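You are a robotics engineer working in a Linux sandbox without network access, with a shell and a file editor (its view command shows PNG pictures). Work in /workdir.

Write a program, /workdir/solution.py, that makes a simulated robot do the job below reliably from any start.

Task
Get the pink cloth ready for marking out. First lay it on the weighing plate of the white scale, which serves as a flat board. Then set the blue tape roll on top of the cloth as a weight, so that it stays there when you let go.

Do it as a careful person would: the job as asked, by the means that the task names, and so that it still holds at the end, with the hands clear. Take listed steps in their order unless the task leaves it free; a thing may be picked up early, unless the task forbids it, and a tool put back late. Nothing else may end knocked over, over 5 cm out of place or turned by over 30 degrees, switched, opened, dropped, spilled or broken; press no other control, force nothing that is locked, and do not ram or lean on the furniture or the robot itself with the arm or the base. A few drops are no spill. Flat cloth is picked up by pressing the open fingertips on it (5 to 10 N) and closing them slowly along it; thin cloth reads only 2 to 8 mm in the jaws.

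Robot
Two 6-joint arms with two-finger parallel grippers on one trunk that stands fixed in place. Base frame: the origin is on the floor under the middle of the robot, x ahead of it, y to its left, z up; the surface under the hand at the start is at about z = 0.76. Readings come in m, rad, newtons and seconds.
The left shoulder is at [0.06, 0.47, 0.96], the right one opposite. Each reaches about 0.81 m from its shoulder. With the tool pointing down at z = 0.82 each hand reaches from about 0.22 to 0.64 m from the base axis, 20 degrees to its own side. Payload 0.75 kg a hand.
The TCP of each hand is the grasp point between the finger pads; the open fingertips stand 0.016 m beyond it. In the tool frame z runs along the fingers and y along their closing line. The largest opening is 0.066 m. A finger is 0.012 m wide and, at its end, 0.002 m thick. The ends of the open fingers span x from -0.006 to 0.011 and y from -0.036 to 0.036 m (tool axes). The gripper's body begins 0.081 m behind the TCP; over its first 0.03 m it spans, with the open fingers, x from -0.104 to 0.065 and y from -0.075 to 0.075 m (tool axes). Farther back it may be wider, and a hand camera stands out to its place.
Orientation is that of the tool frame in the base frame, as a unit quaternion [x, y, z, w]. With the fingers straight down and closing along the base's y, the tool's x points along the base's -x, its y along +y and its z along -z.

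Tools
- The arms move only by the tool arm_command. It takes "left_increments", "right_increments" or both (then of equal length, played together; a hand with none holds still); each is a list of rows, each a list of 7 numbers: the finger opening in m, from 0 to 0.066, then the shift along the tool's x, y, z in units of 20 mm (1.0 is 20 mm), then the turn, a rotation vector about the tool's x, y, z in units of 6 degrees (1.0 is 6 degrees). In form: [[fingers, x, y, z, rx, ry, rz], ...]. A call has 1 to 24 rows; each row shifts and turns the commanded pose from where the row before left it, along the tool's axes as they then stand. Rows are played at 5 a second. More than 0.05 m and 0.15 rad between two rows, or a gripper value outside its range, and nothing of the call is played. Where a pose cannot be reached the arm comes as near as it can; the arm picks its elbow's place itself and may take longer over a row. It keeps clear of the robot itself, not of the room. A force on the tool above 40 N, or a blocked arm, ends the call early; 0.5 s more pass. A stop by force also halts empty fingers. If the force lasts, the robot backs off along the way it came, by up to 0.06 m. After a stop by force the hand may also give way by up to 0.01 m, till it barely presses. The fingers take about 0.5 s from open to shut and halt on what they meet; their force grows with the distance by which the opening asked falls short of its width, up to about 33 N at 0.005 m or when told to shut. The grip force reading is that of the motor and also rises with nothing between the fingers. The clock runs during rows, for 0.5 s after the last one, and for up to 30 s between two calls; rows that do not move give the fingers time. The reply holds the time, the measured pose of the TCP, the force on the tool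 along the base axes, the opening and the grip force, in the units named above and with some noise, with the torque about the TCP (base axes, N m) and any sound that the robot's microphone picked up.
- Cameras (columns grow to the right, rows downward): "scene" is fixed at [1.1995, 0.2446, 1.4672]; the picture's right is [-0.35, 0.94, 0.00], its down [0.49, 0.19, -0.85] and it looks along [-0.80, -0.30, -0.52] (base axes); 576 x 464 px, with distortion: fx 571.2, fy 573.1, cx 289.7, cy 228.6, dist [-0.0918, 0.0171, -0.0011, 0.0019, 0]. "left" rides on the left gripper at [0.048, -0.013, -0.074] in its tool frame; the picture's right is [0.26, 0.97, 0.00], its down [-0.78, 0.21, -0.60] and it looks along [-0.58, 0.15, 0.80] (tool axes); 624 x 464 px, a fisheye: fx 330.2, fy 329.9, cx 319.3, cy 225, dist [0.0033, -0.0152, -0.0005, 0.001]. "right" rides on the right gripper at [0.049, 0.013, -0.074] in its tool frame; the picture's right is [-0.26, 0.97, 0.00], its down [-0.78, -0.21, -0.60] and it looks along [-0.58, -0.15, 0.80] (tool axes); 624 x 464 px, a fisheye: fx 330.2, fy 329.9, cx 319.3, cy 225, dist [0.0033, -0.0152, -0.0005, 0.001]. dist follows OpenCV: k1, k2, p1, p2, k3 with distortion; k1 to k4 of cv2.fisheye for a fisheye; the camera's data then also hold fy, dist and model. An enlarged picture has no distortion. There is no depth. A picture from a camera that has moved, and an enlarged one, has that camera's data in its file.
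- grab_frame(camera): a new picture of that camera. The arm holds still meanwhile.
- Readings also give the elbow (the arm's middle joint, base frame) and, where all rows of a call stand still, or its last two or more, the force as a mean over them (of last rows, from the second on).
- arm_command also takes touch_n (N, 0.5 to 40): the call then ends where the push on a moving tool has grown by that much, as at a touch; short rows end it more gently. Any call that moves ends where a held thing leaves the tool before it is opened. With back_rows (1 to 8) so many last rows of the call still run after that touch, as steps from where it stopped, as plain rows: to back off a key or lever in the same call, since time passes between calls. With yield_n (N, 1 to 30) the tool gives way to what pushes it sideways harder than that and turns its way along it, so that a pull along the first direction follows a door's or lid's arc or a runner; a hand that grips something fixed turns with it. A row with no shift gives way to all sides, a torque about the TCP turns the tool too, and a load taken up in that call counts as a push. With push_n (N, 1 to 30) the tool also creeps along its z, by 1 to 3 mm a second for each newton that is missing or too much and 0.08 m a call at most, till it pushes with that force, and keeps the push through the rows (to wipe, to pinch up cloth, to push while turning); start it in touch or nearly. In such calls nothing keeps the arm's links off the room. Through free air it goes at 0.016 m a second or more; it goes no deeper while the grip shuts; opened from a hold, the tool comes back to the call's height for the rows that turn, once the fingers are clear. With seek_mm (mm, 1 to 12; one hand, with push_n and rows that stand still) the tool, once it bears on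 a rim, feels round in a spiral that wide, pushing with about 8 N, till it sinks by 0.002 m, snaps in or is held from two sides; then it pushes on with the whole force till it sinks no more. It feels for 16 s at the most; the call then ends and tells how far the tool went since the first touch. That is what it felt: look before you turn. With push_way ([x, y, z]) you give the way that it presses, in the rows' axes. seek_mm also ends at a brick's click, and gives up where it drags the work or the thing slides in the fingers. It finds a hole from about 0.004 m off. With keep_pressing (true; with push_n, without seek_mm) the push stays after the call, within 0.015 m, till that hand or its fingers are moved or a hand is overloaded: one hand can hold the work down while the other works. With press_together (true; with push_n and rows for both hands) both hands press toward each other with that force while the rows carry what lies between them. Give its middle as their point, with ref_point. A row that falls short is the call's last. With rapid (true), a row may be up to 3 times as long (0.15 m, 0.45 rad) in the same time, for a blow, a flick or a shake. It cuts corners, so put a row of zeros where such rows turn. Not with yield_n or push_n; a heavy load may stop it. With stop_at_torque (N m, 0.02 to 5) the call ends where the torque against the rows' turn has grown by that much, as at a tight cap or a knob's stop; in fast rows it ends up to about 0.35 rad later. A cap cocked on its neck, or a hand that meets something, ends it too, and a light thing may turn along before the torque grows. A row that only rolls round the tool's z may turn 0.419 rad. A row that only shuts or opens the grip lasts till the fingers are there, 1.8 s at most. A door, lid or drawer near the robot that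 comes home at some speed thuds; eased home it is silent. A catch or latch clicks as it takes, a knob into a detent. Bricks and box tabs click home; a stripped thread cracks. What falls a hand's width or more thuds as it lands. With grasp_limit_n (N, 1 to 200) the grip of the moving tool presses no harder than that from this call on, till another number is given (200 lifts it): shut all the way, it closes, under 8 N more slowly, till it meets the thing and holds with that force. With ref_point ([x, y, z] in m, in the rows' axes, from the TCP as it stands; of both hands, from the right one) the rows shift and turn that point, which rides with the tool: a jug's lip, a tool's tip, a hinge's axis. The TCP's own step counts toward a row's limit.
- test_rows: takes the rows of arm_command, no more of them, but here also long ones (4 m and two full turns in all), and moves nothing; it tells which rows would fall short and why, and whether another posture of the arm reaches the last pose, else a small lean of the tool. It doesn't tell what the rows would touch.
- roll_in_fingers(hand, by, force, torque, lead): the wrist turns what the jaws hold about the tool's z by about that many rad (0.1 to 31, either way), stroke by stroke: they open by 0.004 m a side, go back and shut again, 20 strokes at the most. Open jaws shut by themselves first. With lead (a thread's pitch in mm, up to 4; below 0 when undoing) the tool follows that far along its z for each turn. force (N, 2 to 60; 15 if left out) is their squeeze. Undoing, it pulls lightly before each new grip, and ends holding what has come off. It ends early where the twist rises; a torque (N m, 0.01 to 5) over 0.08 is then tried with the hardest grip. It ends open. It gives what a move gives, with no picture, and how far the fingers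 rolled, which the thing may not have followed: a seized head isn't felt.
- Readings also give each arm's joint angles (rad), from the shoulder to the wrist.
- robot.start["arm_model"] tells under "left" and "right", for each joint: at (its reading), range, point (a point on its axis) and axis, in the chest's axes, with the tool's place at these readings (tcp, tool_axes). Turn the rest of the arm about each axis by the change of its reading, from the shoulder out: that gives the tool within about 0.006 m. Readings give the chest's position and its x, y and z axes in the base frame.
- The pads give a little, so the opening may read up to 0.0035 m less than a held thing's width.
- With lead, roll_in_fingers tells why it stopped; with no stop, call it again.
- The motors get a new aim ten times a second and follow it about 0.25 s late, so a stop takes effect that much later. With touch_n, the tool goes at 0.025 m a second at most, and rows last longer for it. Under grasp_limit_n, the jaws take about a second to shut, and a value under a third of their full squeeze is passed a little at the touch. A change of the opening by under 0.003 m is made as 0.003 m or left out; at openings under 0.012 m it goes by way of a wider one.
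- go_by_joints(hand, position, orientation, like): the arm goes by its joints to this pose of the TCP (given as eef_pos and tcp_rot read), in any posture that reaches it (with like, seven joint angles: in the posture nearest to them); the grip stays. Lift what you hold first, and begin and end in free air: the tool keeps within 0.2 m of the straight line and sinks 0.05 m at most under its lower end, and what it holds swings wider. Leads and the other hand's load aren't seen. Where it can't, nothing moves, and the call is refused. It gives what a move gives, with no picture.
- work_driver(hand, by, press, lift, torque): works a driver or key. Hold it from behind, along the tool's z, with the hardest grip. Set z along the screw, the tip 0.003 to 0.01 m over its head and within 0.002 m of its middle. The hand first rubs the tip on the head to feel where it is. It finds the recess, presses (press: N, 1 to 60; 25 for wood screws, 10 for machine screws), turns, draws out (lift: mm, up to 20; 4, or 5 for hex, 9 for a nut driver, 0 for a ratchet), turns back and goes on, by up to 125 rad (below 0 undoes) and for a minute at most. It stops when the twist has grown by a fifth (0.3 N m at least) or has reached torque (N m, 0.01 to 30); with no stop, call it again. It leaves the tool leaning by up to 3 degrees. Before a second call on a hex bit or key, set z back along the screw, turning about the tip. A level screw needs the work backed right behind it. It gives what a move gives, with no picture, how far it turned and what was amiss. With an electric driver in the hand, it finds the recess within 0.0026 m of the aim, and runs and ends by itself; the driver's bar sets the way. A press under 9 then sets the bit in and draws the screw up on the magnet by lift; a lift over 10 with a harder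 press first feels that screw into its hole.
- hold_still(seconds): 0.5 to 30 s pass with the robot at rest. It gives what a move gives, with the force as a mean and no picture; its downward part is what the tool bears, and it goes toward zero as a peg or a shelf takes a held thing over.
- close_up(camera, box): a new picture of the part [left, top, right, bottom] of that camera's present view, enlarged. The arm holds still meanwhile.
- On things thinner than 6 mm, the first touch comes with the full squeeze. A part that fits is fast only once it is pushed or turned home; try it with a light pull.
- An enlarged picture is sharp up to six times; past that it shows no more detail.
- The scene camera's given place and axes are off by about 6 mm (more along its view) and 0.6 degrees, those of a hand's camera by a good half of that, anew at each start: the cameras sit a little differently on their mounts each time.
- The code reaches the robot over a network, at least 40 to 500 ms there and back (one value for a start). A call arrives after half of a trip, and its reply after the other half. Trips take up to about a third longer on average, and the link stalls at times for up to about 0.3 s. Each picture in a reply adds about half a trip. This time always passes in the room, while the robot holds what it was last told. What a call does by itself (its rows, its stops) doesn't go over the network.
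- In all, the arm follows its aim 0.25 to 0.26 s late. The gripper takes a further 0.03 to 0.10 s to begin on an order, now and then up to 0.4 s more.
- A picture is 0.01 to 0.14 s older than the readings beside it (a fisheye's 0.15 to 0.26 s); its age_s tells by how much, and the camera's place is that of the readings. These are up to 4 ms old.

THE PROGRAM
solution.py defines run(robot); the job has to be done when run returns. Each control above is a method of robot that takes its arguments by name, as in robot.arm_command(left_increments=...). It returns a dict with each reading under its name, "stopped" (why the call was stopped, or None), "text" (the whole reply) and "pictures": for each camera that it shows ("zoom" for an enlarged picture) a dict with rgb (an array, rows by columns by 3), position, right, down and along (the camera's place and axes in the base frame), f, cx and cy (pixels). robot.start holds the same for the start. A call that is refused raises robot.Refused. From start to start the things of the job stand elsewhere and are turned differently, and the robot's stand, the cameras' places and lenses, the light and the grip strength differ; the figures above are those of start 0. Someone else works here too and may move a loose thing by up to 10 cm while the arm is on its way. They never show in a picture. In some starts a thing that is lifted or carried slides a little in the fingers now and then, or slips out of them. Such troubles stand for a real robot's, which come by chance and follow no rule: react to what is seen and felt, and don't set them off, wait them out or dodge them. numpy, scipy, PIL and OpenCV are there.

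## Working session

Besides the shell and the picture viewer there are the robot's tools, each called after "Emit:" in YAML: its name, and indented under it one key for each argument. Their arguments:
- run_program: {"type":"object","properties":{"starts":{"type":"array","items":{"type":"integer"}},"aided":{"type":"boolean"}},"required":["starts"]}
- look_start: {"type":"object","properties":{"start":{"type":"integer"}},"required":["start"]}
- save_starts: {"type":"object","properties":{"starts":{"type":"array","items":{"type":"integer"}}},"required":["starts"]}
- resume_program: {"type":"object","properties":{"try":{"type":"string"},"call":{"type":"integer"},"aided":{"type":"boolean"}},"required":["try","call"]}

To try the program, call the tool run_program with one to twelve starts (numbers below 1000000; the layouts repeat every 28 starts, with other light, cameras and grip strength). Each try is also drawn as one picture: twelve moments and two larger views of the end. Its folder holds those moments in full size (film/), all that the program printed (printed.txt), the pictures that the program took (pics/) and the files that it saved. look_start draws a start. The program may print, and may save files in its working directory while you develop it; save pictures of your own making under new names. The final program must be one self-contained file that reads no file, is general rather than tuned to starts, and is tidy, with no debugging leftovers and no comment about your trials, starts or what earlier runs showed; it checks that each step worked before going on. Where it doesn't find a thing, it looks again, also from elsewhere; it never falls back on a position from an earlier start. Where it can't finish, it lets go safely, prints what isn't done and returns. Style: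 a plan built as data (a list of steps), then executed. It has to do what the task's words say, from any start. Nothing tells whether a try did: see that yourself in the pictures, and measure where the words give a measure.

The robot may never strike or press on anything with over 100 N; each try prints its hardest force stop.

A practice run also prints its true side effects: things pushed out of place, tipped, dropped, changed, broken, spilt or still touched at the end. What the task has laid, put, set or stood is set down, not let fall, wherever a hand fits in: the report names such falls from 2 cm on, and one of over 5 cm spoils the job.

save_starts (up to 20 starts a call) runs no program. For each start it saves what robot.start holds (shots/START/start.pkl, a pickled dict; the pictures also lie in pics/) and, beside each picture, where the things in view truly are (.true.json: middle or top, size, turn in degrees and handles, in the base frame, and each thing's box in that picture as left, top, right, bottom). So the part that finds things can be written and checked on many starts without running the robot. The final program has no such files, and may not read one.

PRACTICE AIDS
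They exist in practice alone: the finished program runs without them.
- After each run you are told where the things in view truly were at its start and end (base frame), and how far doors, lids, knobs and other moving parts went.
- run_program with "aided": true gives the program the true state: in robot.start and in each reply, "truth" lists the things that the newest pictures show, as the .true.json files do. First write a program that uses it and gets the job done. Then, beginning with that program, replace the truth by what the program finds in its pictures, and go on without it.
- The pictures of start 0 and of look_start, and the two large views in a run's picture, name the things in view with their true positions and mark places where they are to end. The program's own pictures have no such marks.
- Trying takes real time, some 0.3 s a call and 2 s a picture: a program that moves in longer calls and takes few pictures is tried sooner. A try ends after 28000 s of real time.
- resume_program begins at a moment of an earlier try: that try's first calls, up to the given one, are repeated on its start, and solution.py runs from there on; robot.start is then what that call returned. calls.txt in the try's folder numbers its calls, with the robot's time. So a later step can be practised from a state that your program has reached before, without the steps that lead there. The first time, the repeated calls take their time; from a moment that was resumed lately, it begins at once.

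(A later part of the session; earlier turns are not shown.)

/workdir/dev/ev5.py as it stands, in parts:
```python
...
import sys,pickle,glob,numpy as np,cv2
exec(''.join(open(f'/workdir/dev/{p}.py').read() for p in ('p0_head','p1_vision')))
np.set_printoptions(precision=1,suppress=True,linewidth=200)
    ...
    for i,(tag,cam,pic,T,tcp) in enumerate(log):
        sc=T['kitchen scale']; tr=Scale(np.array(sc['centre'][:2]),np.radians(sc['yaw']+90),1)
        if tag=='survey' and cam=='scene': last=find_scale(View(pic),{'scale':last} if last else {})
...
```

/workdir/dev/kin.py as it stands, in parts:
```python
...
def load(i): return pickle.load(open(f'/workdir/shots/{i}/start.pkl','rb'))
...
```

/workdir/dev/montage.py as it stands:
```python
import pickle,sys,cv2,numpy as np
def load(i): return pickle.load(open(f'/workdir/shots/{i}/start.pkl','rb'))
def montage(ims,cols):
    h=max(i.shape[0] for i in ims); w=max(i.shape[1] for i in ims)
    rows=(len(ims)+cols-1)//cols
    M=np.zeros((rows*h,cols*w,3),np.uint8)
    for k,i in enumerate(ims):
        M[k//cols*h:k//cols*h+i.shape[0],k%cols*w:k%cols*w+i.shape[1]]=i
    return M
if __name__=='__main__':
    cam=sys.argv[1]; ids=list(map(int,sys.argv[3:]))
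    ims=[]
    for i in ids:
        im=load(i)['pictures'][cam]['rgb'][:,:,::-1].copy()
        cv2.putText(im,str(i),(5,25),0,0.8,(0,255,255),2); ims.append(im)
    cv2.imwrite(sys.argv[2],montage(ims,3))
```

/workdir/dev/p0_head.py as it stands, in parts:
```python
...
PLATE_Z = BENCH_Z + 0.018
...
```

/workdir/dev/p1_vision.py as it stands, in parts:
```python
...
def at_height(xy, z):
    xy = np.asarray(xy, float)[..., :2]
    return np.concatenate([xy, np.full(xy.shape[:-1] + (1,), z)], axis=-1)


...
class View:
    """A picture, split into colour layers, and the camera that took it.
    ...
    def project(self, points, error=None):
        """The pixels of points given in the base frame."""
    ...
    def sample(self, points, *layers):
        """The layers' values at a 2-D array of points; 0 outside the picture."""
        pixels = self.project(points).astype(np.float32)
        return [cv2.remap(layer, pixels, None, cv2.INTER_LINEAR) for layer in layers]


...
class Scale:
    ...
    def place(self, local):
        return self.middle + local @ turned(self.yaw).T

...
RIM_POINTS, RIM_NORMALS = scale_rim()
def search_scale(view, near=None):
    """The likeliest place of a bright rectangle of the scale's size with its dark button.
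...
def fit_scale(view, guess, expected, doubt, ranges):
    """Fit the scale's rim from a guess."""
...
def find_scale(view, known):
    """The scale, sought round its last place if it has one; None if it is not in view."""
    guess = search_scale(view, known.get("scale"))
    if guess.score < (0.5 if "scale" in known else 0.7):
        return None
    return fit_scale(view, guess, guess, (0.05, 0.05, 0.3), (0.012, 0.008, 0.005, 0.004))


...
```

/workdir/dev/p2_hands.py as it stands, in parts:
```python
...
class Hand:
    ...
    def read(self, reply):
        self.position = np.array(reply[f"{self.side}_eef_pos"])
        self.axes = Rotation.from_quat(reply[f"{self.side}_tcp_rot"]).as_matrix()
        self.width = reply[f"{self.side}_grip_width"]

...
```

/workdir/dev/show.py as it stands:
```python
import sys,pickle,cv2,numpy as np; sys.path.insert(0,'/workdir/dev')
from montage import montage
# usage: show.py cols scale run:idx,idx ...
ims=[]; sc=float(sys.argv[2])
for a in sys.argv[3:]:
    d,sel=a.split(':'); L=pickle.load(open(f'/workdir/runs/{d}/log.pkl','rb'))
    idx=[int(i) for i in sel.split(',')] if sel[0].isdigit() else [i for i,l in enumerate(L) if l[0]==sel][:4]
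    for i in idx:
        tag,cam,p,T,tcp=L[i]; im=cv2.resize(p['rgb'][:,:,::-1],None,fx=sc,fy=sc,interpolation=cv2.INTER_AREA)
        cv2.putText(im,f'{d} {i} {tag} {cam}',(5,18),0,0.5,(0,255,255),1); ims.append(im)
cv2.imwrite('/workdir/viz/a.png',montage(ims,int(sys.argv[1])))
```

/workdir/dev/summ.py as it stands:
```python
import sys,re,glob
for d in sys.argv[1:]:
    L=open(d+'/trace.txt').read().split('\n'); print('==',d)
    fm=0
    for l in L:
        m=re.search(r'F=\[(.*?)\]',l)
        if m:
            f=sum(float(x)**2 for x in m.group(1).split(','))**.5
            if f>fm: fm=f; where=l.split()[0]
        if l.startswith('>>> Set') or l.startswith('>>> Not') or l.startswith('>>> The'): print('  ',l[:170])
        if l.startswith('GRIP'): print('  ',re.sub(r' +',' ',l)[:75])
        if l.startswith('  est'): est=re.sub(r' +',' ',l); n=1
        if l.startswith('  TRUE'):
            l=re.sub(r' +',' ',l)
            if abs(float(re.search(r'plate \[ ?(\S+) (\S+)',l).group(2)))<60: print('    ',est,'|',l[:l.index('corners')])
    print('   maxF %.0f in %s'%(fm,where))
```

View /workdir/viz/a.png

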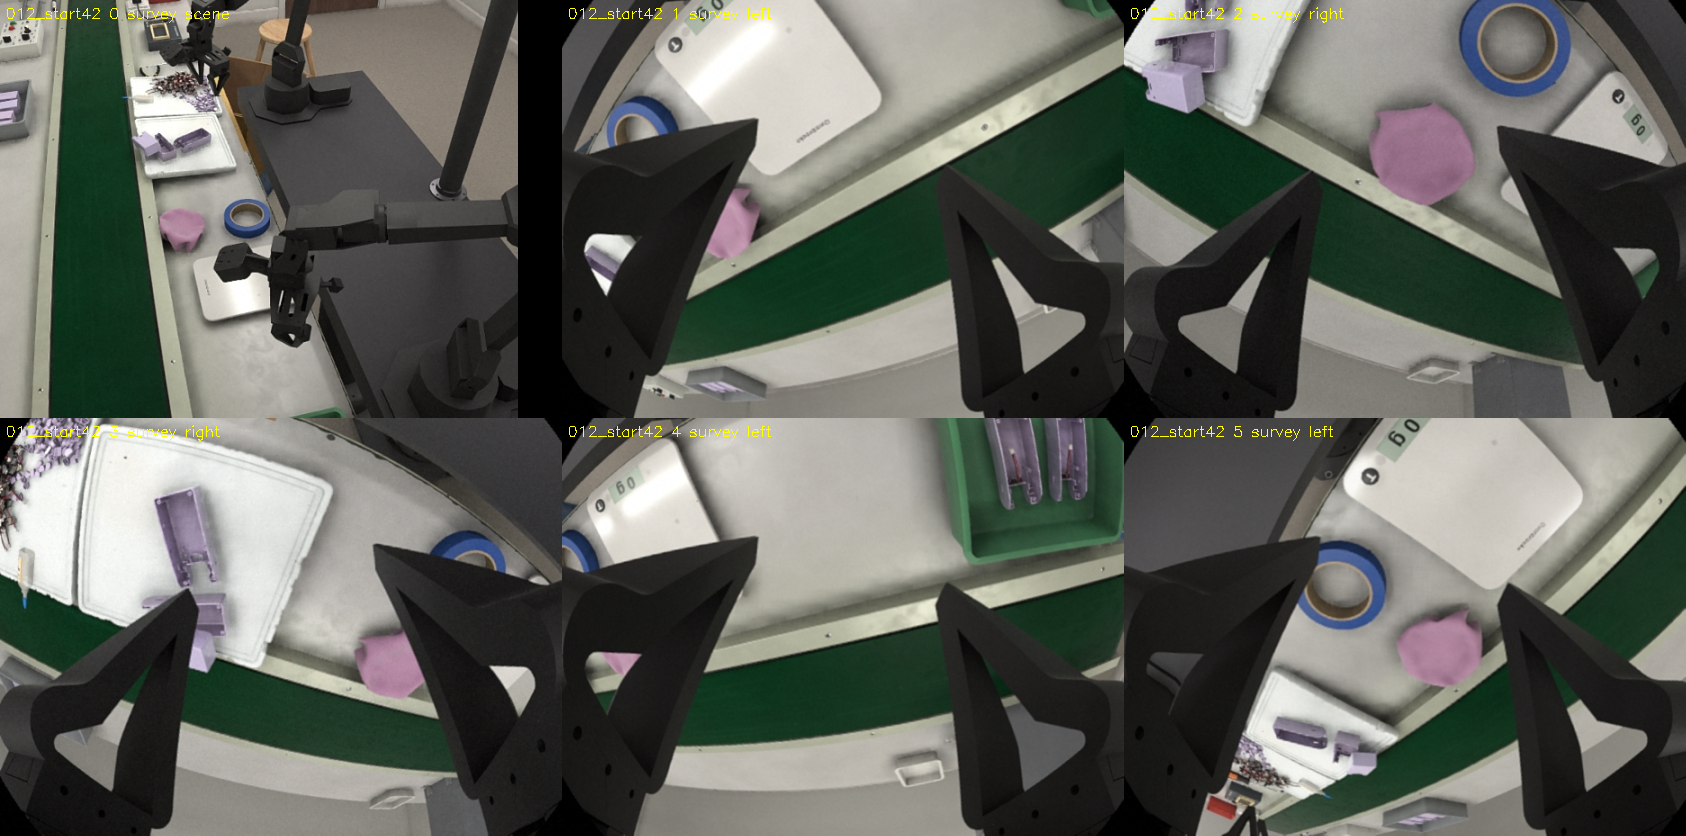

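```bash
cd /workdir && python3 dev/summ.py runs/012_start{31,34,45,43,29,36,39} | cut -c1-175
```

```text
== runs/012_start31
   GRIP left [ 20. -51. -62.] 0 1.1 cloth [-0.2 3.2] s=0.87
      est cloth-plate [10. -7.] roll-cloth [ -50. -238.] |  TRUE cloth-plate [ 8. -6. 13.] open 0.39 roll-cloth [ -51. -240. -19.] tilt 0 
   GRIP left [ 12. -50. -46.] -0.047 0.4 roll [ 3.4 -4. ] s=0.28 z=0.785 sl=[0
   >>> Setback: a finger met something before it was astride the roll
      est cloth-plate [ 2. -8.] roll-cloth [ 28. -255.] |  TRUE cloth-plate [ 8. -6. 13.] open 0.39 roll-cloth [ 19. -258. -19.] tilt 0 
   GRIP left [ 22. -32. -46.] -0.047 1.6 roll [ 8.9 -5. ] s=0.31 z=0.785 sl=[0
      est cloth-plate [ 2. -8.] roll-cloth [34. 9.] |  TRUE cloth-plate [-1. -4. 5.] open 0.51 roll-cloth [22. -3. 10.] tilt 0 
   GRIP left [ 0. -43. -47.] -0.047 0.0 roll [5.9 0.7] s=0.59 z=0.797 sl=[0. 2
      est cloth-plate [-16. 25.] roll-cloth [ 23. -24.] |  TRUE cloth-plate [ 4. 13. 4.] open 0.53 roll-cloth [ -1. -23. 12.] tilt 1 
   GRIP left [ 0. -45. -45.] -0.047 0.0 roll [6.4 1.4] s=0.57 z=0.798 sl=[-0.7
   >>> Setback: the scale is not where it was seen
      est cloth-plate [-16. 25.] roll-cloth [ 9. -8.] |  TRUE cloth-plate [-7. 38. 5.] open 0.48 roll-cloth [ -8. -28. 10.] tilt 1 
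   maxF 31 in draw_cloth_free
== runs/012_start34
   GRIP left [ 28. -54. -57.] 0 2.2 cloth [-0.3 16.3] s=0.91
   >>> Setback: the cloth is not in the fingers
   GRIP left [ 16. -56. -49.] 0 0.7 cloth [-15.8 30.5] s=1.00
   >>> Setback: the cloth does not come free
   GRIP left [ 18. -56. -58.] 0 1.1 cloth [-7.5 18.7] s=0.97
      est cloth-plate [-8. -8.] roll-cloth [ -62. -230.] |  TRUE cloth-plate [ -2. -12. 11.] open 0.31 roll-cloth [ -63. -223. -17.] tilt 0 
   GRIP left [ 20. -72. -53.] -0.047 1.2 roll [3.7 8.4] s=0.67 z=0.785 sl=[-0.
   >>> Setback: the scale is not where it was seen
      est cloth-plate [-8. -7.] roll-cloth [-50. -11.] |  TRUE cloth-plate [-10. -9. 6.] open 0.32 roll-cloth [-29. -5. 11.] tilt 4 
   GRIP left [ 0. -57. -51.] -0.047 0.0 roll [-14.4 3.2] s=0.77 z=0.807 sl=[-0
      est cloth-plate [-8. -7.] roll-cloth [-33. -19.] |  TRUE cloth-plate [ 13. -11. 7.] open 0.29 roll-cloth [-41. -9. 10.] tilt 4 
   GRIP left [ 0. -56. -51.] -0.047 0.0 roll [-15.4 4.3] s=0.80 z=0.807 sl=[0.
      est cloth-plate [-8. -8.] roll-cloth [-37. -6.] |  TRUE cloth-plate [13. -9. 8.] open 0.27 roll-cloth [-42. -5. 8.] tilt 3 
   GRIP left [ 0. -56. -51.] -0.047 0.0 roll [-14.8 4.3] s=0.75 z=0.807 sl=[-0
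      est cloth-plate [34. -5.] roll-cloth [-60. -3.] |  TRUE cloth-plate [28. -1. 8.] open 0.24 roll-cloth [-39. -7. 8.] tilt 4 
   GRIP left [ 0. -53. -47.] -0.047 0.0 roll [-14.2 3.2] s=0.75 z=0.807 sl=[-0
      est cloth-plate [34. -5.] roll-cloth [-4. 3.] |  TRUE cloth-plate [53. -2. 10.] open 0.23 roll-cloth [-21. -5. 7.] tilt 4 
   maxF 36 in draw_cloth_free
== runs/012_start45
   GRIP right [32. 43. 62.] 0 3.3 cloth [ -8.1 -27. ] s=0.91
      est cloth-plate [14. 17.] roll-cloth [ -90. -262.] |  TRUE cloth-plate [ 3. 19. 15.] open 0.24 roll-cloth [ -78. -263. -21.] tilt 0 
   GRIP left [ 0. -47. -50.] 0 0.0 cloth [ 4.3 -1.2] s=0.95
      est cloth-plate [-6. 4.] roll-cloth [ -71. -250.] |  TRUE cloth-plate [-16. 5. 12.] open 0.25 roll-cloth [ -59. -249. -18.] tilt 0 
   GRIP left [ 30. -69. -50.] -0.047 2.7 roll [-6.2 2.2] s=0.62 z=0.785 sl=[0.
   >>> Setback: the roll is not in the fingers
      est cloth-plate [-5. 5.] roll-cloth [ -96. -296.] |  TRUE cloth-plate [-16. 5. 12.] open 0.25 roll-cloth [ -84. -295. -18.] tilt 0 
   GRIP right [32. 83. 43.] 0.047 3.2 roll [-1.2 2.3] s=0.78 z=0.785 sl=[-0. 0
      est cloth-plate [-5. 5.] roll-cloth [-19. 14.] |  TRUE cloth-plate [-21. 2. 7.] open 0.25 roll-cloth [ 0. 13. 11.] tilt 6 
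   GRIP left [ 0. -50. -50.] -0.047 0.0 roll [-6.5 5.3] s=0.66 z=0.809 sl=[-0.
      est cloth-plate [-5. 5.] roll-cloth [-1. -2.] |  TRUE cloth-plate [-31. 9. 6.] open 0.25 roll-cloth [26. -5. 12.] tilt 5 
   maxF 30 in draw_cloth_free
== runs/012_start43
   GRIP left [ 26. -47. -40.] 0 2.1 cloth [1.6 8.8] s=0.83
      est cloth-plate [-6. -5.] roll-cloth [ -72. -177.] |  TRUE cloth-plate [ 8. -7. 14.] open 0.36 roll-cloth [ -87. -173. -20.] tilt 0 
   GRIP left [ 2. -48. -40.] -0.047 0.0 roll [ 8.2 -0.2] s=0.50 z=0.785 sl=[-0
   >>> Setback: a finger met something before it was astride the roll
      est cloth-plate [-5. -5.] roll-cloth [ -37. -217.] |  TRUE cloth-plate [ 8. -7. 14.] open 0.36 roll-cloth [ -52. -213. -20.] tilt 0 
   GRIP left [ 12. -31. -40.] -0.047 0.5 roll [ 8.7 -0.1] s=0.50 z=0.785 sl=[-
      est cloth-plate [-5. -5.] roll-cloth [-2. -6.] |  TRUE cloth-plate [ 2. -7. 5.] open 0.43 roll-cloth [11. -4. 11.] tilt 2 
   maxF 33 in draw_cloth_free
== runs/012_start29
   GRIP right [30. 41. 60.] 0 2.8 cloth [ 7.2 -1.5] s=1.00
      est cloth-plate [ 0. -12.] roll-cloth [ -64. -258.] |  TRUE cloth-plate [ -1. -11. 12.] open 0.36 roll-cloth [ -64. -260. -18.] tilt 0 
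   GRIP right [24. 52. 35.] 0.047 1.9 roll [ 5.2 -2.8] s=0.55 z=0.785 sl=[-0. 
      est cloth-plate [ 0. -12.] roll-cloth [20. 11.] |  TRUE cloth-plate [-13. -11. 5.] open 0.4 roll-cloth [22. 2. 12.] tilt 3 
   GRIP left [ 0. -48. -50.] -0.047 0.0 roll [11.9 7.5] s=0.52 z=0.802 sl=[1.6
      est cloth-plate [ 0. -12.] roll-cloth [22. 9.] |  TRUE cloth-plate [-7. 4. 4.] open 0.42 roll-cloth [ 18. -14. 12.] tilt 3 
   maxF 34 in draw_cloth_free
== runs/012_start36
   GRIP right [20. 41. 60.] 0 1.2 cloth [1.5 7.1] s=0.96
      est cloth-plate [ -3. -19.] roll-cloth [ -85. -267.] |  TRUE cloth-plate [ -5. -17. 11.] open 0.36 roll-cloth [ -81. -269. -17.] tilt 0 
   GRIP left [ 2. -55. -54.] 0 0.0 cloth [0.9 0.9] s=1.00
      est cloth-plate [3. 6.] roll-cloth [ -91. -293.] |  TRUE cloth-plate [ 2. 7. 11.] open 0.36 roll-cloth [ -88. -293. -17.] tilt 0 
   GRIP right [18. 76. 32.] 0.047 1.3 roll [-2.7 1.5] s=0.74 z=0.785 sl=[ 0. -
      est cloth-plate [3. 6.] roll-cloth [15. -5.] |  TRUE cloth-plate [ 6. 20. 4.] open 0.4 roll-cloth [ 3. -20. 11.] tilt 1 
   maxF 36 in draw_cloth_free
== runs/012_start39
   GRIP right [14. 37. 58.] 0 0.6 cloth [-11.1 1.2] s=1.00
      est cloth-plate [2. 1.] roll-cloth [ -82. -190.] |  TRUE cloth-plate [ 1. -3. 10.] open 0.39 roll-cloth [ -80. -186. -16.] tilt 0 
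   GRIP right [10. 62. 30.] 0.047 0.4 roll [-4.8 0.3] s=0.52 z=0.785 sl=[-0. -
   >>> Setback: stopped in row 5 (right hand): the held thing left the tool; the commanded pose is now the measured one
      est cloth-plate [2. 1.] roll-cloth [ -88. -195.] |  TRUE cloth-plate [ 1. -3. 10.] open 0.39 roll-cloth [ -87. -190. -16.] tilt 0 
   GRIP right [12. 70. 38.] 0.047 0.5 roll [-4.4 -0.2] s=0.52 z=0.785 sl=[-0. 
      est cloth-plate [2. 1.] roll-cloth [-16. 1.] |  TRUE cloth-plate [-5. -4. 4.] open 0.4 roll-cloth [ 5. 8. 12.] tilt 1 
   maxF 31 in draw_cloth_free
```

```bash
cd /workdir && python3 - <<'EOF'
import pickle,numpy as np
np.set_printoptions(precision=2,suppress=True)
for i in range(28):
    s=pickle.load(open(f'shots/{i}/start.pkl','rb')); print(i,np.array(s['pictures']['scene']['position']),end=' | ')
print()
for s in (31,34,45,43):
    L=pickle.load(open(f'runs/012_start{s}/log.pkl','rb'))
    print(s,np.array(L[0][2]['position']),' '.join(f'{i}:{l[0][:3]}/{l[1][0]}' for i,l in enumerate(L)))
EOF
```

```text
0 [1.2  0.24 1.47] | 1 [0.73 0.15 1.45] | 2 [0.76 0.41 1.31] | 3 [ 0.86 -0.01  1.31] | 4 [ 0.76 -0.59  1.36] | 5 [0.73 0.52 1.76] | 6 [ 0.69 -0.03  1.48] | 7 [0.73 0.15 1.44] | 8 [0.85 0.09 1.31] | 9 [ 0.58 -0.56  1.3 ] | 10 [0.76 0.19 1.4 ] | 11 [ 0.73 -0.25  1.5 ] | 12 [ 1.19 -0.13  1.52] | 13 [0.74 0.1  1.49] | 14 [ 0.63 -0.18  1.54] | 15 [0.69 0.13 1.52] | 16 [-0.23 -0.42  1.52] | 17 [1.1  0.28 1.51] | 18 [0.71 0.17 1.49] | 19 [ 0.59 -0.31  1.47] | 20 [-0.13 -0.41  1.41] | 21 [ 0.84 -0.09  1.37] | 22 [0.85 0.05 1.31] | 23 [ 0.8  -0.23  1.33] | 24 [0.73 0.09 1.45] | 25 [ 0.73 -0.46  1.42] | 26 [1.05 0.15 1.68] | 27 [0.9  0.02 1.34] | 
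31 [0.68 0.02 1.51] 0:sur/s 1:sur/l 2:rea/l 3:fol/s 4:sur/s 5:sur/l 6:rea/l 7:sur/s 8:sur/l 9:rea/l 10:fol/s 11:sur/s 12:sur/l 13:rea/l 14:fol/s 15:sur/s 16:sur/l 17:rea/l 18:fol/s 19:sur/s 20:sur/l 21:sur/s 22:sur/l
34 [1.1  0.33 1.48] 0:sur/s 1:sur/l 2:rea/l 3:sur/s 4:sur/l 5:rea/l 6:rea/l 7:sur/s 8:sur/l 9:rea/l 10:fol/s 11:sur/s 12:sur/l 13:rea/l 14:rea/l 15:fol/s 16:sur/s 17:sur/l 18:sur/r 19:sur/r 20:sur/l 21:sur/l 22:sur/l 23:sur/s 24:sur/l 25:sur/r 26:sur/r 27:sur/l 28:sur/l 29:sur/l 30:rea/l 31:fol/s 32:sur/s 33:sur/l 34:sur/r 35:sur/r 36:sur/l 37:sur/l 38:sur/l 39:rea/l 40:fol/s 41:sur/s 42:sur/l 43:sur/r 44:sur/r 45:sur/l 46:sur/l 47:sur/l 48:rea/l 49:fol/s 50:sur/s 51:sur/l 52:rea/l 53:fol/s 54:sur/s 55:sur/l
45 [0.7  0.37 1.33] 0:sur/s 1:sur/l 2:rea/r 3:rea/r 4:fol/s 5:sur/s 6:sur/l 7:rea/l 8:fol/s 9:sur/s 10:sur/l 11:rea/l 12:sur/s 13:sur/l 14:rea/r 15:fol/s 16:sur/s 17:sur/l 18:rea/l 19:fol/s 20:sur/s 21:sur/l
43 [0.78 0.22 1.44] 0:sur/s 1:sur/l 2:rea/l 3:fol/s 4:sur/s 5:sur/l 6:rea/l 7:sur/s 8:sur/l 9:rea/l 10:fol/s 11:sur/s 12:sur/l
```

```bash
cd /workdir && cat > dev/ov.py <<'EOF'
# overlay of the scale fit on logged pictures: ov.py cols scale run:idx,idx
import sys,pickle,numpy as np,cv2
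sys.path.insert(0,'/workdir/dev')
from montage import montage
exec(''.join(open(f'/workdir/dev/{p}.py').read() for p in ('p0_head','p1_vision')))
np.set_printoptions(precision=1,suppress=True,linewidth=200)
ims=[]
for a in sys.argv[3:]:
    d,sel=a.split(':'); L=pickle.load(open(f'/workdir/runs/{d}/log.pkl','rb'))
    for i in map(int,sel.split(',')):
        tag,cam,p,T,tcp=L[i]; sc=T['kitchen scale']; tr=Scale(np.array(sc['centre'][:2]),np.radians(sc['yaw']+90),1)
        v=View(p,tcp); im=p['rgb'][:,:,::-1].copy()
        def draw(s,col):
            for q in v.project(at_height(s.place(RIM_POINTS),PLATE_Z))[::2]: cv2.circle(im,tuple(map(int,q)),1,col,-1)
        draw(tr,(0,200,0))
        g=search_scale(v,tr); draw(g,(255,0,0))
        s=fit_scale(v,g,g,(0.05,0.05,0.3),(0.012,0.008,0.005,0.004)); draw(s,(0,0,255))
        print(d,i,cam,'%.2f'%g.score,(g.middle-tr.middle)*1000,(s.middle-tr.middle)*1000,v.error[:3]*1000,np.degrees(v.error[3:]))
        im=cv2.resize(im,None,fx=float(sys.argv[2]),fy=float(sys.argv[2]),interpolation=cv2.INTER_AREA)
        cv2.putText(im,f'{d} {i} {tag}',(5,18),0,0.5,(0,255,255),1); ims.append(im)
cv2.imwrite('/workdir/viz/a.png',montage(ims,int(sys.argv[1])))
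EOF
python3 dev/ov.py 3 1 012_start34:12,22,29 012_start45:6 012_start43:5 012_start31:20; for s in 34 45 43; do grep "see [lr].* scale" runs/012_start$s/trace.txt | tr -s ' ' | head -12 | cut -c1-80 | paste - - - ; done
```

```text
012_start34 12 left 0.89 [-18.   4.] [-35.9   5. ] [ 0.2 -0.  -7.7] [0.6 3.4 0.1]
012_start34 22 left 0.64 [-15.   1.] [-12.1   2.5] [-0.  -0.   2.8] [-0.3 -2.9 -0. ]
012_start34 29 left 0.84 [-18.   1.] [-6.7  3.5] [-0.1 -0.   3.6] [ 0.4 -4.4 -0. ]
012_start45 6 left 1.07 [-8.  4.] [-8.   0.6] [0. 0. 1.] [-0.6 -0.   0. ]
012_start43 5 left 0.94 [3. 2.] [17.9 -2.8] [-0.1  0.   5.1] [-0.8 -1.  -0. ]
012_start31 20 left 0.67 [ 8. 14.] [44.6 19.4] [-0.4 -0.1  4.4] [ 1.7 -6.  -0. ]
 see left scale [10.1 3.5] s=0.95 [-0. 0. 3.] [ 0.2 -4.3 -0. ]	 see left scale [8.9 2.5] s=0.90 [-0. 0. 3.] [-0. -4.1 -0. ]	 see left scale [-5.3 5.3] s=0.92 [-0. -0. 4.] [ 0.6 -4.6 -0. ]
 see left scale [-36.2 5.1] s=0.89 [ 0. -0. -8.] [0.6 3.5 0.1]	 see left scale - [0. 0. 0.] [0. 0. 0.]	 see right scale [ 31.2 -38.7] s=0.73 [-0. 0. -3.] [-0.3 -0.5 -0. ]
 see right scale - [0. 0. 0.] [0. 0. 0.]	 see left scale [-15.4 -3.1] s=0.55 [-0. -0. -0.] [ 1.7 -2.4 -0.1]	 see left scale [ 5.7 10.7] s=0.72 [-0. -0. 3.] [ 0.2 -2.8 0.1]
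 see left scale [-12.6 2.5] s=0.70 [-0. 0. 3.] [-0.3 -2.9 -0. ]	 see left scale - [0. 0. 0.] [0. 0. 0.]	 see right scale [ 31.2 -38.6] s=0.71 [-0. -0. -3.] [-0.2 -0.6 -0. ]
 see left scale [-7.2 0.3] s=1.06 [-0. 0. 1.] [-0.7 -0.2 0. ]	 see left scale [-8.1 0.5] s=1.06 [0. 0. 1.] [-0.6 -0. 0. ]	 see left scale [-7.4 0.2] s=1.07 [-0. 0. 0.] [-0.7 -0.1 0. ]
 see left scale [-6.7 0.6] s=0.97 [-0. 0. 1.] [-0.7 -0.2 0. ]	 see left scale [-6.6 0.9] s=0.99 [-0. 0. 1.] [-0.6 -0.2 0. ]	 see left scale [-7.3 0.6] s=0.98 [-0. 0. 1.] [-0.7 -0.1 0. ]
 see left scale [0.8 1.3] s=0.93 [-0. 0. 7.] [ 0.2 -1.3 0. ]	 see left scale [17.8 -3. ] s=0.90 [-0. 0. 5.] [-0.9 -0.9 -0.1]	 see left scale [18.2 -1.5] s=0.87 [-0. 0. 6.] [-0.5 -1. -0.1]
 see left scale [23.8 -1.1] s=0.80 [-0. 0. 6.] [-0.4 -1.8 -0.1]		
```

View /workdir/viz/a.png

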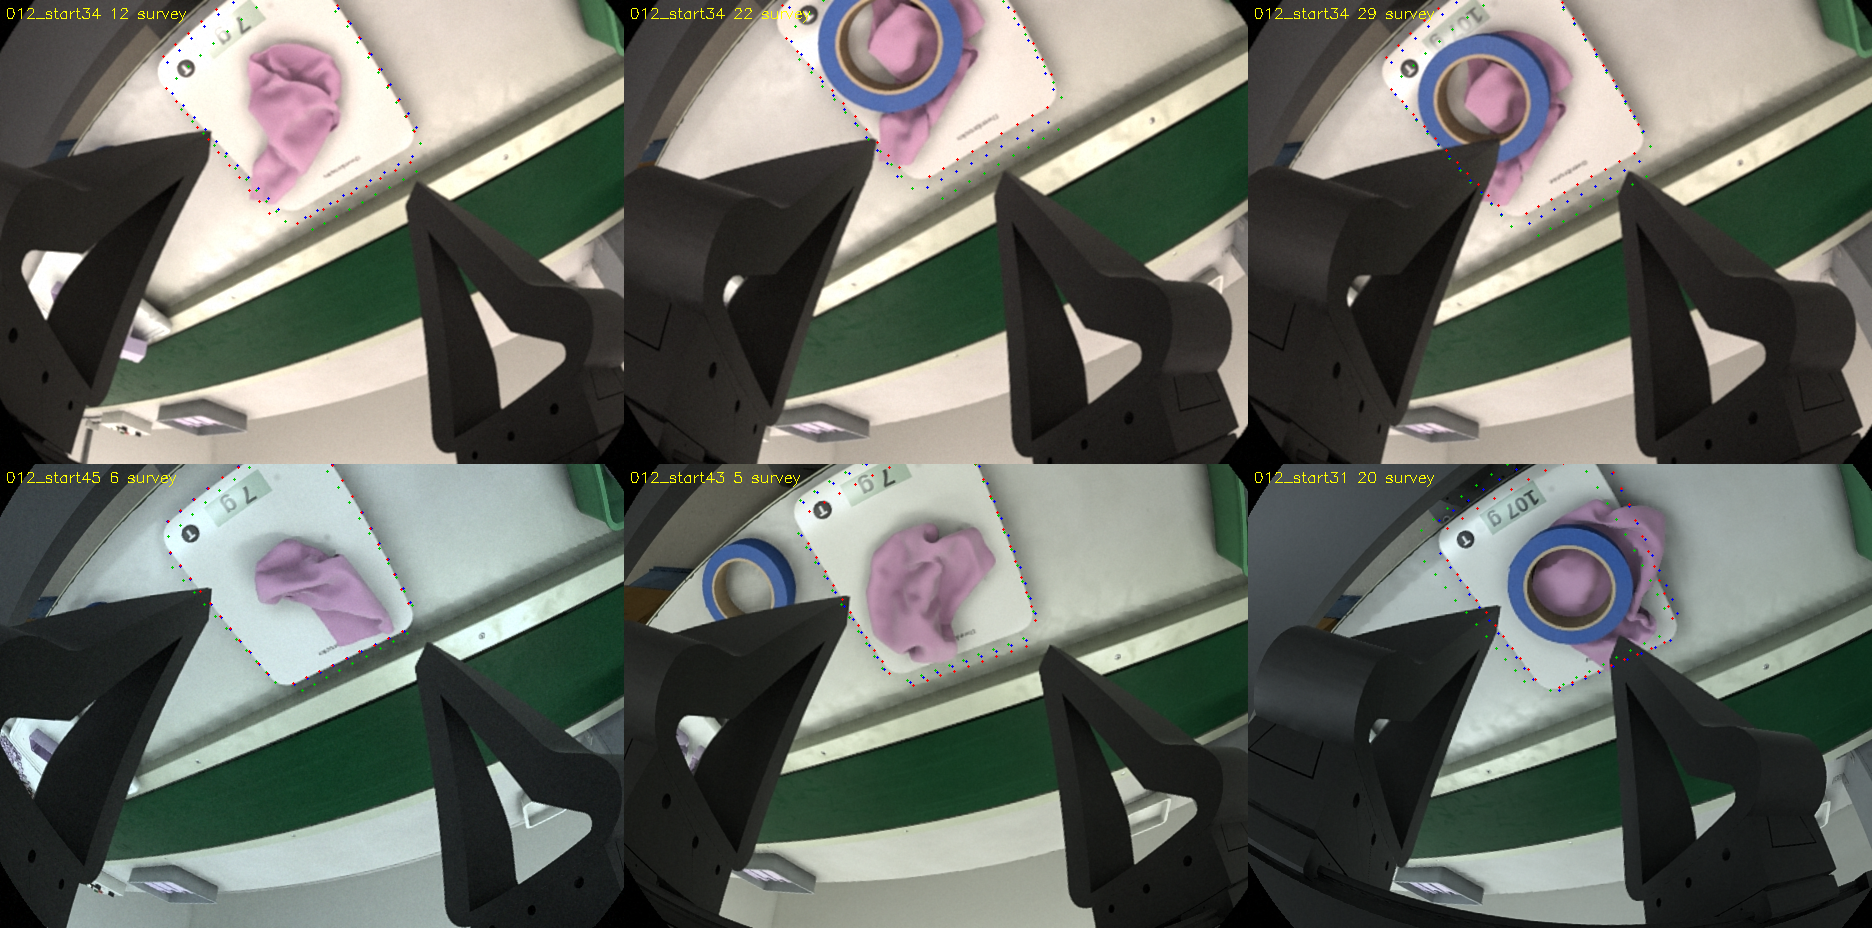

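```bash
cd /workdir && cat > dev/dbg3.py <<'EOF'
import sys,pickle,numpy as np,cv2
sys.path.insert(0,'/workdir/dev')
exec(''.join(open(f'/workdir/dev/{p}.py').read() for p in ('p0_head','p1_vision')))
ims=[]
for d,i in (('012_start45',1),('011_start0',1),('012_start46',1),('012_start34',1)):
    tag,cam,p,T,tcp=pickle.load(open(f'/workdir/runs/{d}/log.pkl','rb'))[i]
    sc=T['kitchen scale']; tr=Scale(np.array(sc['centre'][:2]),np.radians(sc['yaw']+90),1)
    v=View(p,tcp); s=find_scale(v,{'scale':tr})
    g=np.stack(np.meshgrid(np.arange(-0.13,0.13,0.0005),np.arange(-0.105,0.105,0.0005),indexing='ij'),-1)
    im=v.sample(at_height(s.place(g),PLATE_Z),p['rgb'])[0]
    f=im.astype(float)+4; r=np.log(f[...,0]/f[...,1]); b=np.log(f[...,2]/f[...,1])
    def at(x0,x1,y0,y1): m=(g[...,0]>x0)&(g[...,0]<x1)&(g[...,1]>y0)&(g[...,1]<y1); return np.round([np.median(r[m]),np.median(b[m]),np.median(f[m].mean(-1))],3)
    print(d,'display',at(-0.095,-0.075,-0.025,0.0),'plate',at(-0.06,-0.04,-0.03,0.03),'button',at(-0.092,-0.08,-0.061,-0.049))
    im=im[...,::-1].copy()
    for k in range(-12,13,2):
        cv2.line(im,(0,260+20*k),(6,260+20*k),(0,0,255)); cv2.line(im,(210+20*k,0),(210+20*k,6),(0,0,255))
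    cv2.circle(im,(210-110,260-172),20,(0,255,0),1)
    ims.append(im)
cv2.imwrite('/workdir/viz/a.png',np.hstack(ims))
EOF
python3 dev/dbg3.py; grep -n "reach_for\|grip_roll\|>>>" runs/012_start31/trace.txt | sed -n '8,22p' | tr -s ' ' | cut -c1-120; grep "draw_cloth\|>>>\|pinch" runs/012_start34/trace.txt | tr -s ' ' | cut -c1-110 | awk '/>>>/{print prev2; print prev; print} /draw/{print} {prev2=prev; prev=$0}' | grep -v "^$" | head -22
```

```text
012_start45 display [-1.260e-01 -1.300e-02  2.125e+02] plate [-8.40e-02  0.00e+00  2.18e+02] button [-1.05e-01  1.50e-02  9.40e+01]
011_start0 display [-1.14000e-01 -2.10000e-02  1.69667e+02] plate [-4.70000e-02  5.00000e-03  1.95667e+02] button [-6.8e-02  3.3e-02  9.8e+01]
012_start46 display [-8.00000e-03 -6.40000e-02  2.32333e+02] plate [ 3.30000e-02 -5.60000e-02  2.37667e+02] button [ 3.10e-02 -4.80e-02  1.13e+02]
012_start34 display [ 1.90e-02 -5.40e-02  2.49e+02] plate [ 4.00000e-02 -5.30000e-02  2.47333e+02] button [ 2.00e-02 -5.20e-02  2.51e+02]
68: grip_roll t=78.1 l p=[ 0.3269 -0.0286 0.8111] lag=[1.4 3.6 3.2] F=[-7.0, 15.6, 2.8] w=0.0548 
69: grip_roll t=78.9 l p=[ 0.3274 -0.0302 0.8084] lag=[1.9 2. 4.5] F=[-4.9, 8.7, 4.9] w=0.0548 
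70: grip_roll t=79.6 l p=[ 0.3274 -0.0305 0.804 ] lag=[1.9 1.7 4.1] F=[-3.5, 8.1, 5.4] w=0.0548 
71: grip_roll t=80.4 l p=[ 0.3278 -0.0308 0.8007] lag=[2.3 1.4 4.8] F=[-2.9, 7.4, 5.0] w=0.0548 
72: grip_roll t=81.1 l p=[ 0.3285 -0.032 0.7996] lag=[3. 0.2 7.7] F=[0.1, 1.7, 6.6] w=0.0548 
73: grip_roll t=81.9 l p=[ 0.3292 -0.033 0.7992] lag=[ 3.7 -0.8 11.3] F=[-2.3, 4.5, 9.8] w=0.0548 
74:>>> Setback: a finger met something before it was astride the roll
75: grip_roll t=85.1 l p=[ 0.3258 -0.0263 0.8856] lag=[ 0.3 5.9 -23.1] F=[1.1, -0.5, -8.3] w=0.0548 
76: grip_roll t=86.4 l p=[ 0.3265 -0.0277 0.9194] lag=[ 1. 4.5 -23.7] F=[0.4, -0.8, -8.5] w=0.0548 
87:>>> Working so that the tape roll rests on the cloth.
88: reach_for t=96.9 l p=[ 0.3742 -0.0162 0.9223] lag=[-0.7 5.1 2.3] F=[-9.4, 16.5, -1.1] w=0.0548 
89: reach_for t=98.8 l p=[ 0.3763 -0.0208 0.8522] lag=[1.4 0.5 7.3] F=[1.2, -3.1, 5.6] w=0.0548 
92: grip_roll t=101.4 l p=[ 0.3886 -0.0357 0.8296] lag=[-0.7 1.9 3. ] F=[-11.3, 19.7, 1.3] w=0.0548 
93: grip_roll t=102.8 l p=[ 0.3892 -0.0371 0.8124] lag=[-0.9 2.4 3.7] F=[-6.8, 10.4, 5.1] w=0.0548 
94: grip_roll t=103.7 l p=[ 0.3892 -0.0373 0.8088] lag=[-0.9 2.2 4.1] F=[-8.3, 12.6, 5.0] w=0.0548 
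>>> Working so that the cloth lies on the weighing plate.
 draw_cloth_free t=43.3 l p=[ 0.4277 -0.028 0.8079] lag=[ -3.6 6.6 -26.4] F=[-1.0, 0.4, -8.5] w=0.004 
 draw_cloth_free t=45.8 l p=[ 0.4072 -0.0248 0.8127] lag=[ 5.9 9.8 -21.6] F=[18.0, -20.0, -7.9] w=0.0042 
 draw_cloth_free t=47.3 l p=[ 0.4015 -0.0238 0.8113] lag=[ 10.2 10.8 -23. ] F=[20.3, -19.7, -8.6] w=0.0042 
 draw_cloth_free t=48.8 l p=[ 0.3909 -0.024 0.8132] lag=[ 9.6 10.6 -21.1] F=[19.3, -19.9, -9.9] w=0.0037 
 draw_cloth_free t=50.2 l p=[ 0.3854 -0.0214 0.8113] lag=[ 14.1 13.2 -23. ] F=[21.4, -18.7, -10.2] w=0.0037 
 draw_cloth_free t=51.7 l p=[ 0.3801 -0.0186 0.8122] lag=[ 18.8 16. -22.1] F=[24.0, -18.9, -10.8] w=0.0037 
 draw_cloth_free t=53.1 l p=[ 0.3636 -0.0231 0.8145] lag=[ 12.3 11.5 -19.8] F=[19.0, -19.5, -8.0] w=0.0029 
 draw_cloth_free t=54.6 l p=[ 0.353 -0.024 0.8152] lag=[ 11.7 10.6 -19.1] F=[16.6, -17.5, -9.4] w=0.0029 
 draw_cloth_free t=56.0 l p=[ 0.3405 -0.0271 0.8169] lag=[ 9.2 7.5 -17.4] F=[15.6, -18.1, -7.3] w=0.0026 
 draw_cloth_free t=58.1 l p=[ 0.3224 -0.0313 0.8173] lag=[ 1.1 3.3 -17. ] F=[-0.5, -0.6, -1.0] w=0.0 stopped i
 draw_cloth_free t=56.0 l p=[ 0.3405 -0.0271 0.8169] lag=[ 9.2 7.5 -17.4] F=[15.6, -18.1, -7.3] w=0.0026 
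 draw_cloth_free t=58.1 l p=[ 0.3224 -0.0313 0.8173] lag=[ 1.1 3.3 -17. ] F=[-0.5, -0.6, -1.0] w=0.0 stopped i
>>> Setback: the cloth is not in the fingers
 draw_cloth_free t=59.4 l p=[ 0.3221 -0.0314 0.8172] lag=[-0.3 -0.1 -0.1] F=[-1.1, 0.7, -0.6] w=0.0251 
 draw_cloth_free t=60.6 l p=[ 0.3229 -0.0311 0.8174] lag=[0.5 0.2 0.1] F=[-0.4, -0.5, 1.2] w=0.04 
 draw_cloth_free t=63.7 l p=[ 0.3219 -0.027 0.9023] lag=[ -0.5 4.3 -17.6] F=[-0.3, 1.3, -9.0] w=0.04 
 draw_cloth_free t=65.0 l p=[ 0.3226 -0.0279 0.9188] lag=[ 0.2 3.4 -18.8] F=[0.2, 0.6, -9.2] w=0.04 
 draw_cloth_free t=63.7 l p=[ 0.3219 -0.027 0.9023] lag=[ -0.5 4.3 -17.6] F=[-0.3, 1.3, -9.0] w=0.04 
 draw_cloth_free t=65.0 l p=[ 0.3226 -0.0279 0.9188] lag=[ 0.2 3.4 -18.8] F=[0.2, 0.6, -9.2] w=0.04 
>>> Working so that the cloth lies on the weighing plate.
 draw_cloth_free t=112.1 l p=[ 0.3839 -0.0104 0.8137] lag=[ -3. 6. -19.7] F=[-0.3, 1.1, -9.0] w=0.0037 
```

View /workdir/viz/a.png

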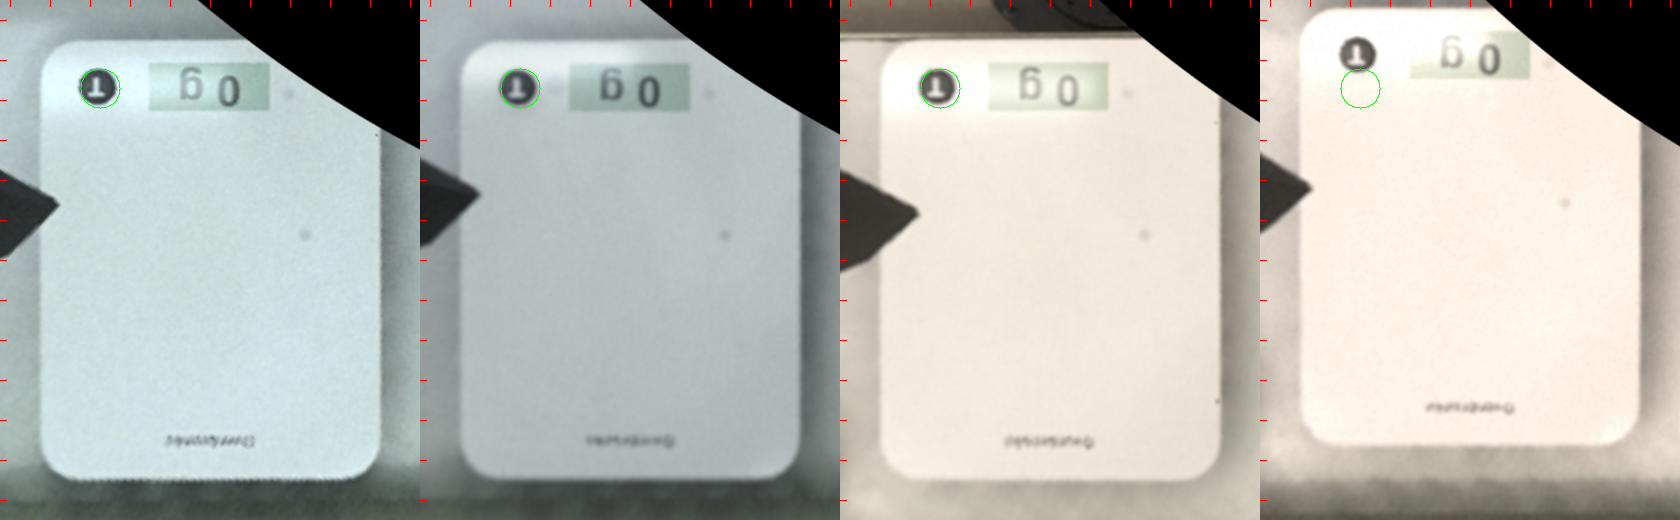

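```bash
cd /workdir && python3 - <<'EOF'
import pickle,numpy as np
for s,n in ((34,12),(45,6),(31,9),(43,9)):
    L=pickle.load(open(f'runs/012_start{s}/log.pkl','rb'))
    print(s,' '.join(f"{i}{l[0][:3]}:c{l[3]['pink cloth']['centre'][:2]}" if s in (34,45) else f"{i}{l[0][:3]}:r{l[3]['masking tape']['centre'][:2]}" for i,l in enumerate(L[:n]) if i>(0 if s in (34,45) else 4)))
EOF
grep "draw_cloth\|>>>" runs/012_start34/trace.txt | tr -s ' ' | cut -c1-110 | sed -n '17,30p'; python3 dev/show.py 4 0.7 012_start34:2,3,5,6,7,9 012_start45:2,3
```

```text
34 1sur:c[0.431, -0.051] 2rea:c[0.431, -0.051] 3sur:c[0.402, -0.046] 4sur:c[0.402, -0.046] 5rea:c[0.402, -0.046] 6rea:c[0.402, -0.046] 7sur:c[0.394, -0.039] 8sur:c[0.394, -0.039] 9rea:c[0.394, -0.039] 10fol:c[0.339, 0.125] 11sur:c[0.34, 0.128]
45 1sur:c[0.431, -0.101] 2rea:c[0.431, -0.101] 3rea:c[0.431, -0.101] 4fol:c[0.372, 0.128] 5sur:c[0.371, 0.132]
31 5sur:r[0.288, -0.056] 6rea:r[0.288, -0.056] 7sur:r[0.358, -0.074] 8sur:r[0.358, -0.074]
43 5sur:r[0.311, 0.01] 6rea:r[0.311, 0.01] 7sur:r[0.346, -0.03] 8sur:r[0.346, -0.03]
>>> Working so that the cloth lies on the weighing plate.
 draw_cloth_free t=112.1 l p=[ 0.3839 -0.0104 0.8137] lag=[ -3. 6. -19.7] F=[-0.3, 1.1, -9.0] w=0.0037 
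 draw_cloth_free t=114.5 l p=[ 0.3645 -0.0082 0.819 ] lag=[ 7.6 8.2 -14.4] F=[17.0, -20.1, -6.3] w=0.004 
 draw_cloth_free t=116.0 l p=[ 0.3581 -0.0077 0.8173] lag=[ 11.2 8.7 -16.1] F=[19.4, -20.0, -7.6] w=0.0042 
 draw_cloth_free t=117.5 l p=[ 0.3504 -0.0071 0.819 ] lag=[ 13.5 9.3 -14.4] F=[21.9, -19.8, -8.1] w=0.004 
 draw_cloth_free t=118.9 l p=[ 0.3435 -0.006 0.8188] lag=[ 16.6 10.4 -14.6] F=[22.3, -20.5, -8.4] w=0.004 
 draw_cloth_free t=120.4 l p=[ 0.3348 -0.0069 0.8192] lag=[ 14.8 9.5 -14.2] F=[20.9, -19.9, -8.4] w=0.0037 
 draw_cloth_free t=121.9 l p=[ 0.3345 -0.0069 0.8195] lag=[ 14.5 9.5 -13.9] F=[19.8, -18.2, -8.7] w=0.0037 
 draw_cloth_free t=123.3 l p=[ 0.3342 -0.0068 0.8199] lag=[ 14.2 9.6 -13.5] F=[20.5, -17.4, -7.2] w=0.0037 
 draw_cloth_free t=124.8 l p=[ 0.334 -0.0068 0.8201] lag=[ 14. 9.6 -13.3] F=[18.4, -16.1, -7.4] w=0.0037 
 draw_cloth_free t=126.3 l p=[ 0.3339 -0.0069 0.8204] lag=[ 13.9 9.5 -13. ] F=[18.2, -15.1, -8.0] w=0.004 
 draw_cloth_free t=127.7 l p=[ 0.334 -0.0068 0.8207] lag=[ 14. 9.6 -12.7] F=[17.2, -13.8, -8.0] w=0.004 
>>> Setback: the cloth does not come free
 draw_cloth_free t=129.2 l p=[ 0.3355 -0.0109 0.8214] lag=[15.5 5.5 0.7] F=[13.3, -8.1, -1.0] w=0.0037 
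```

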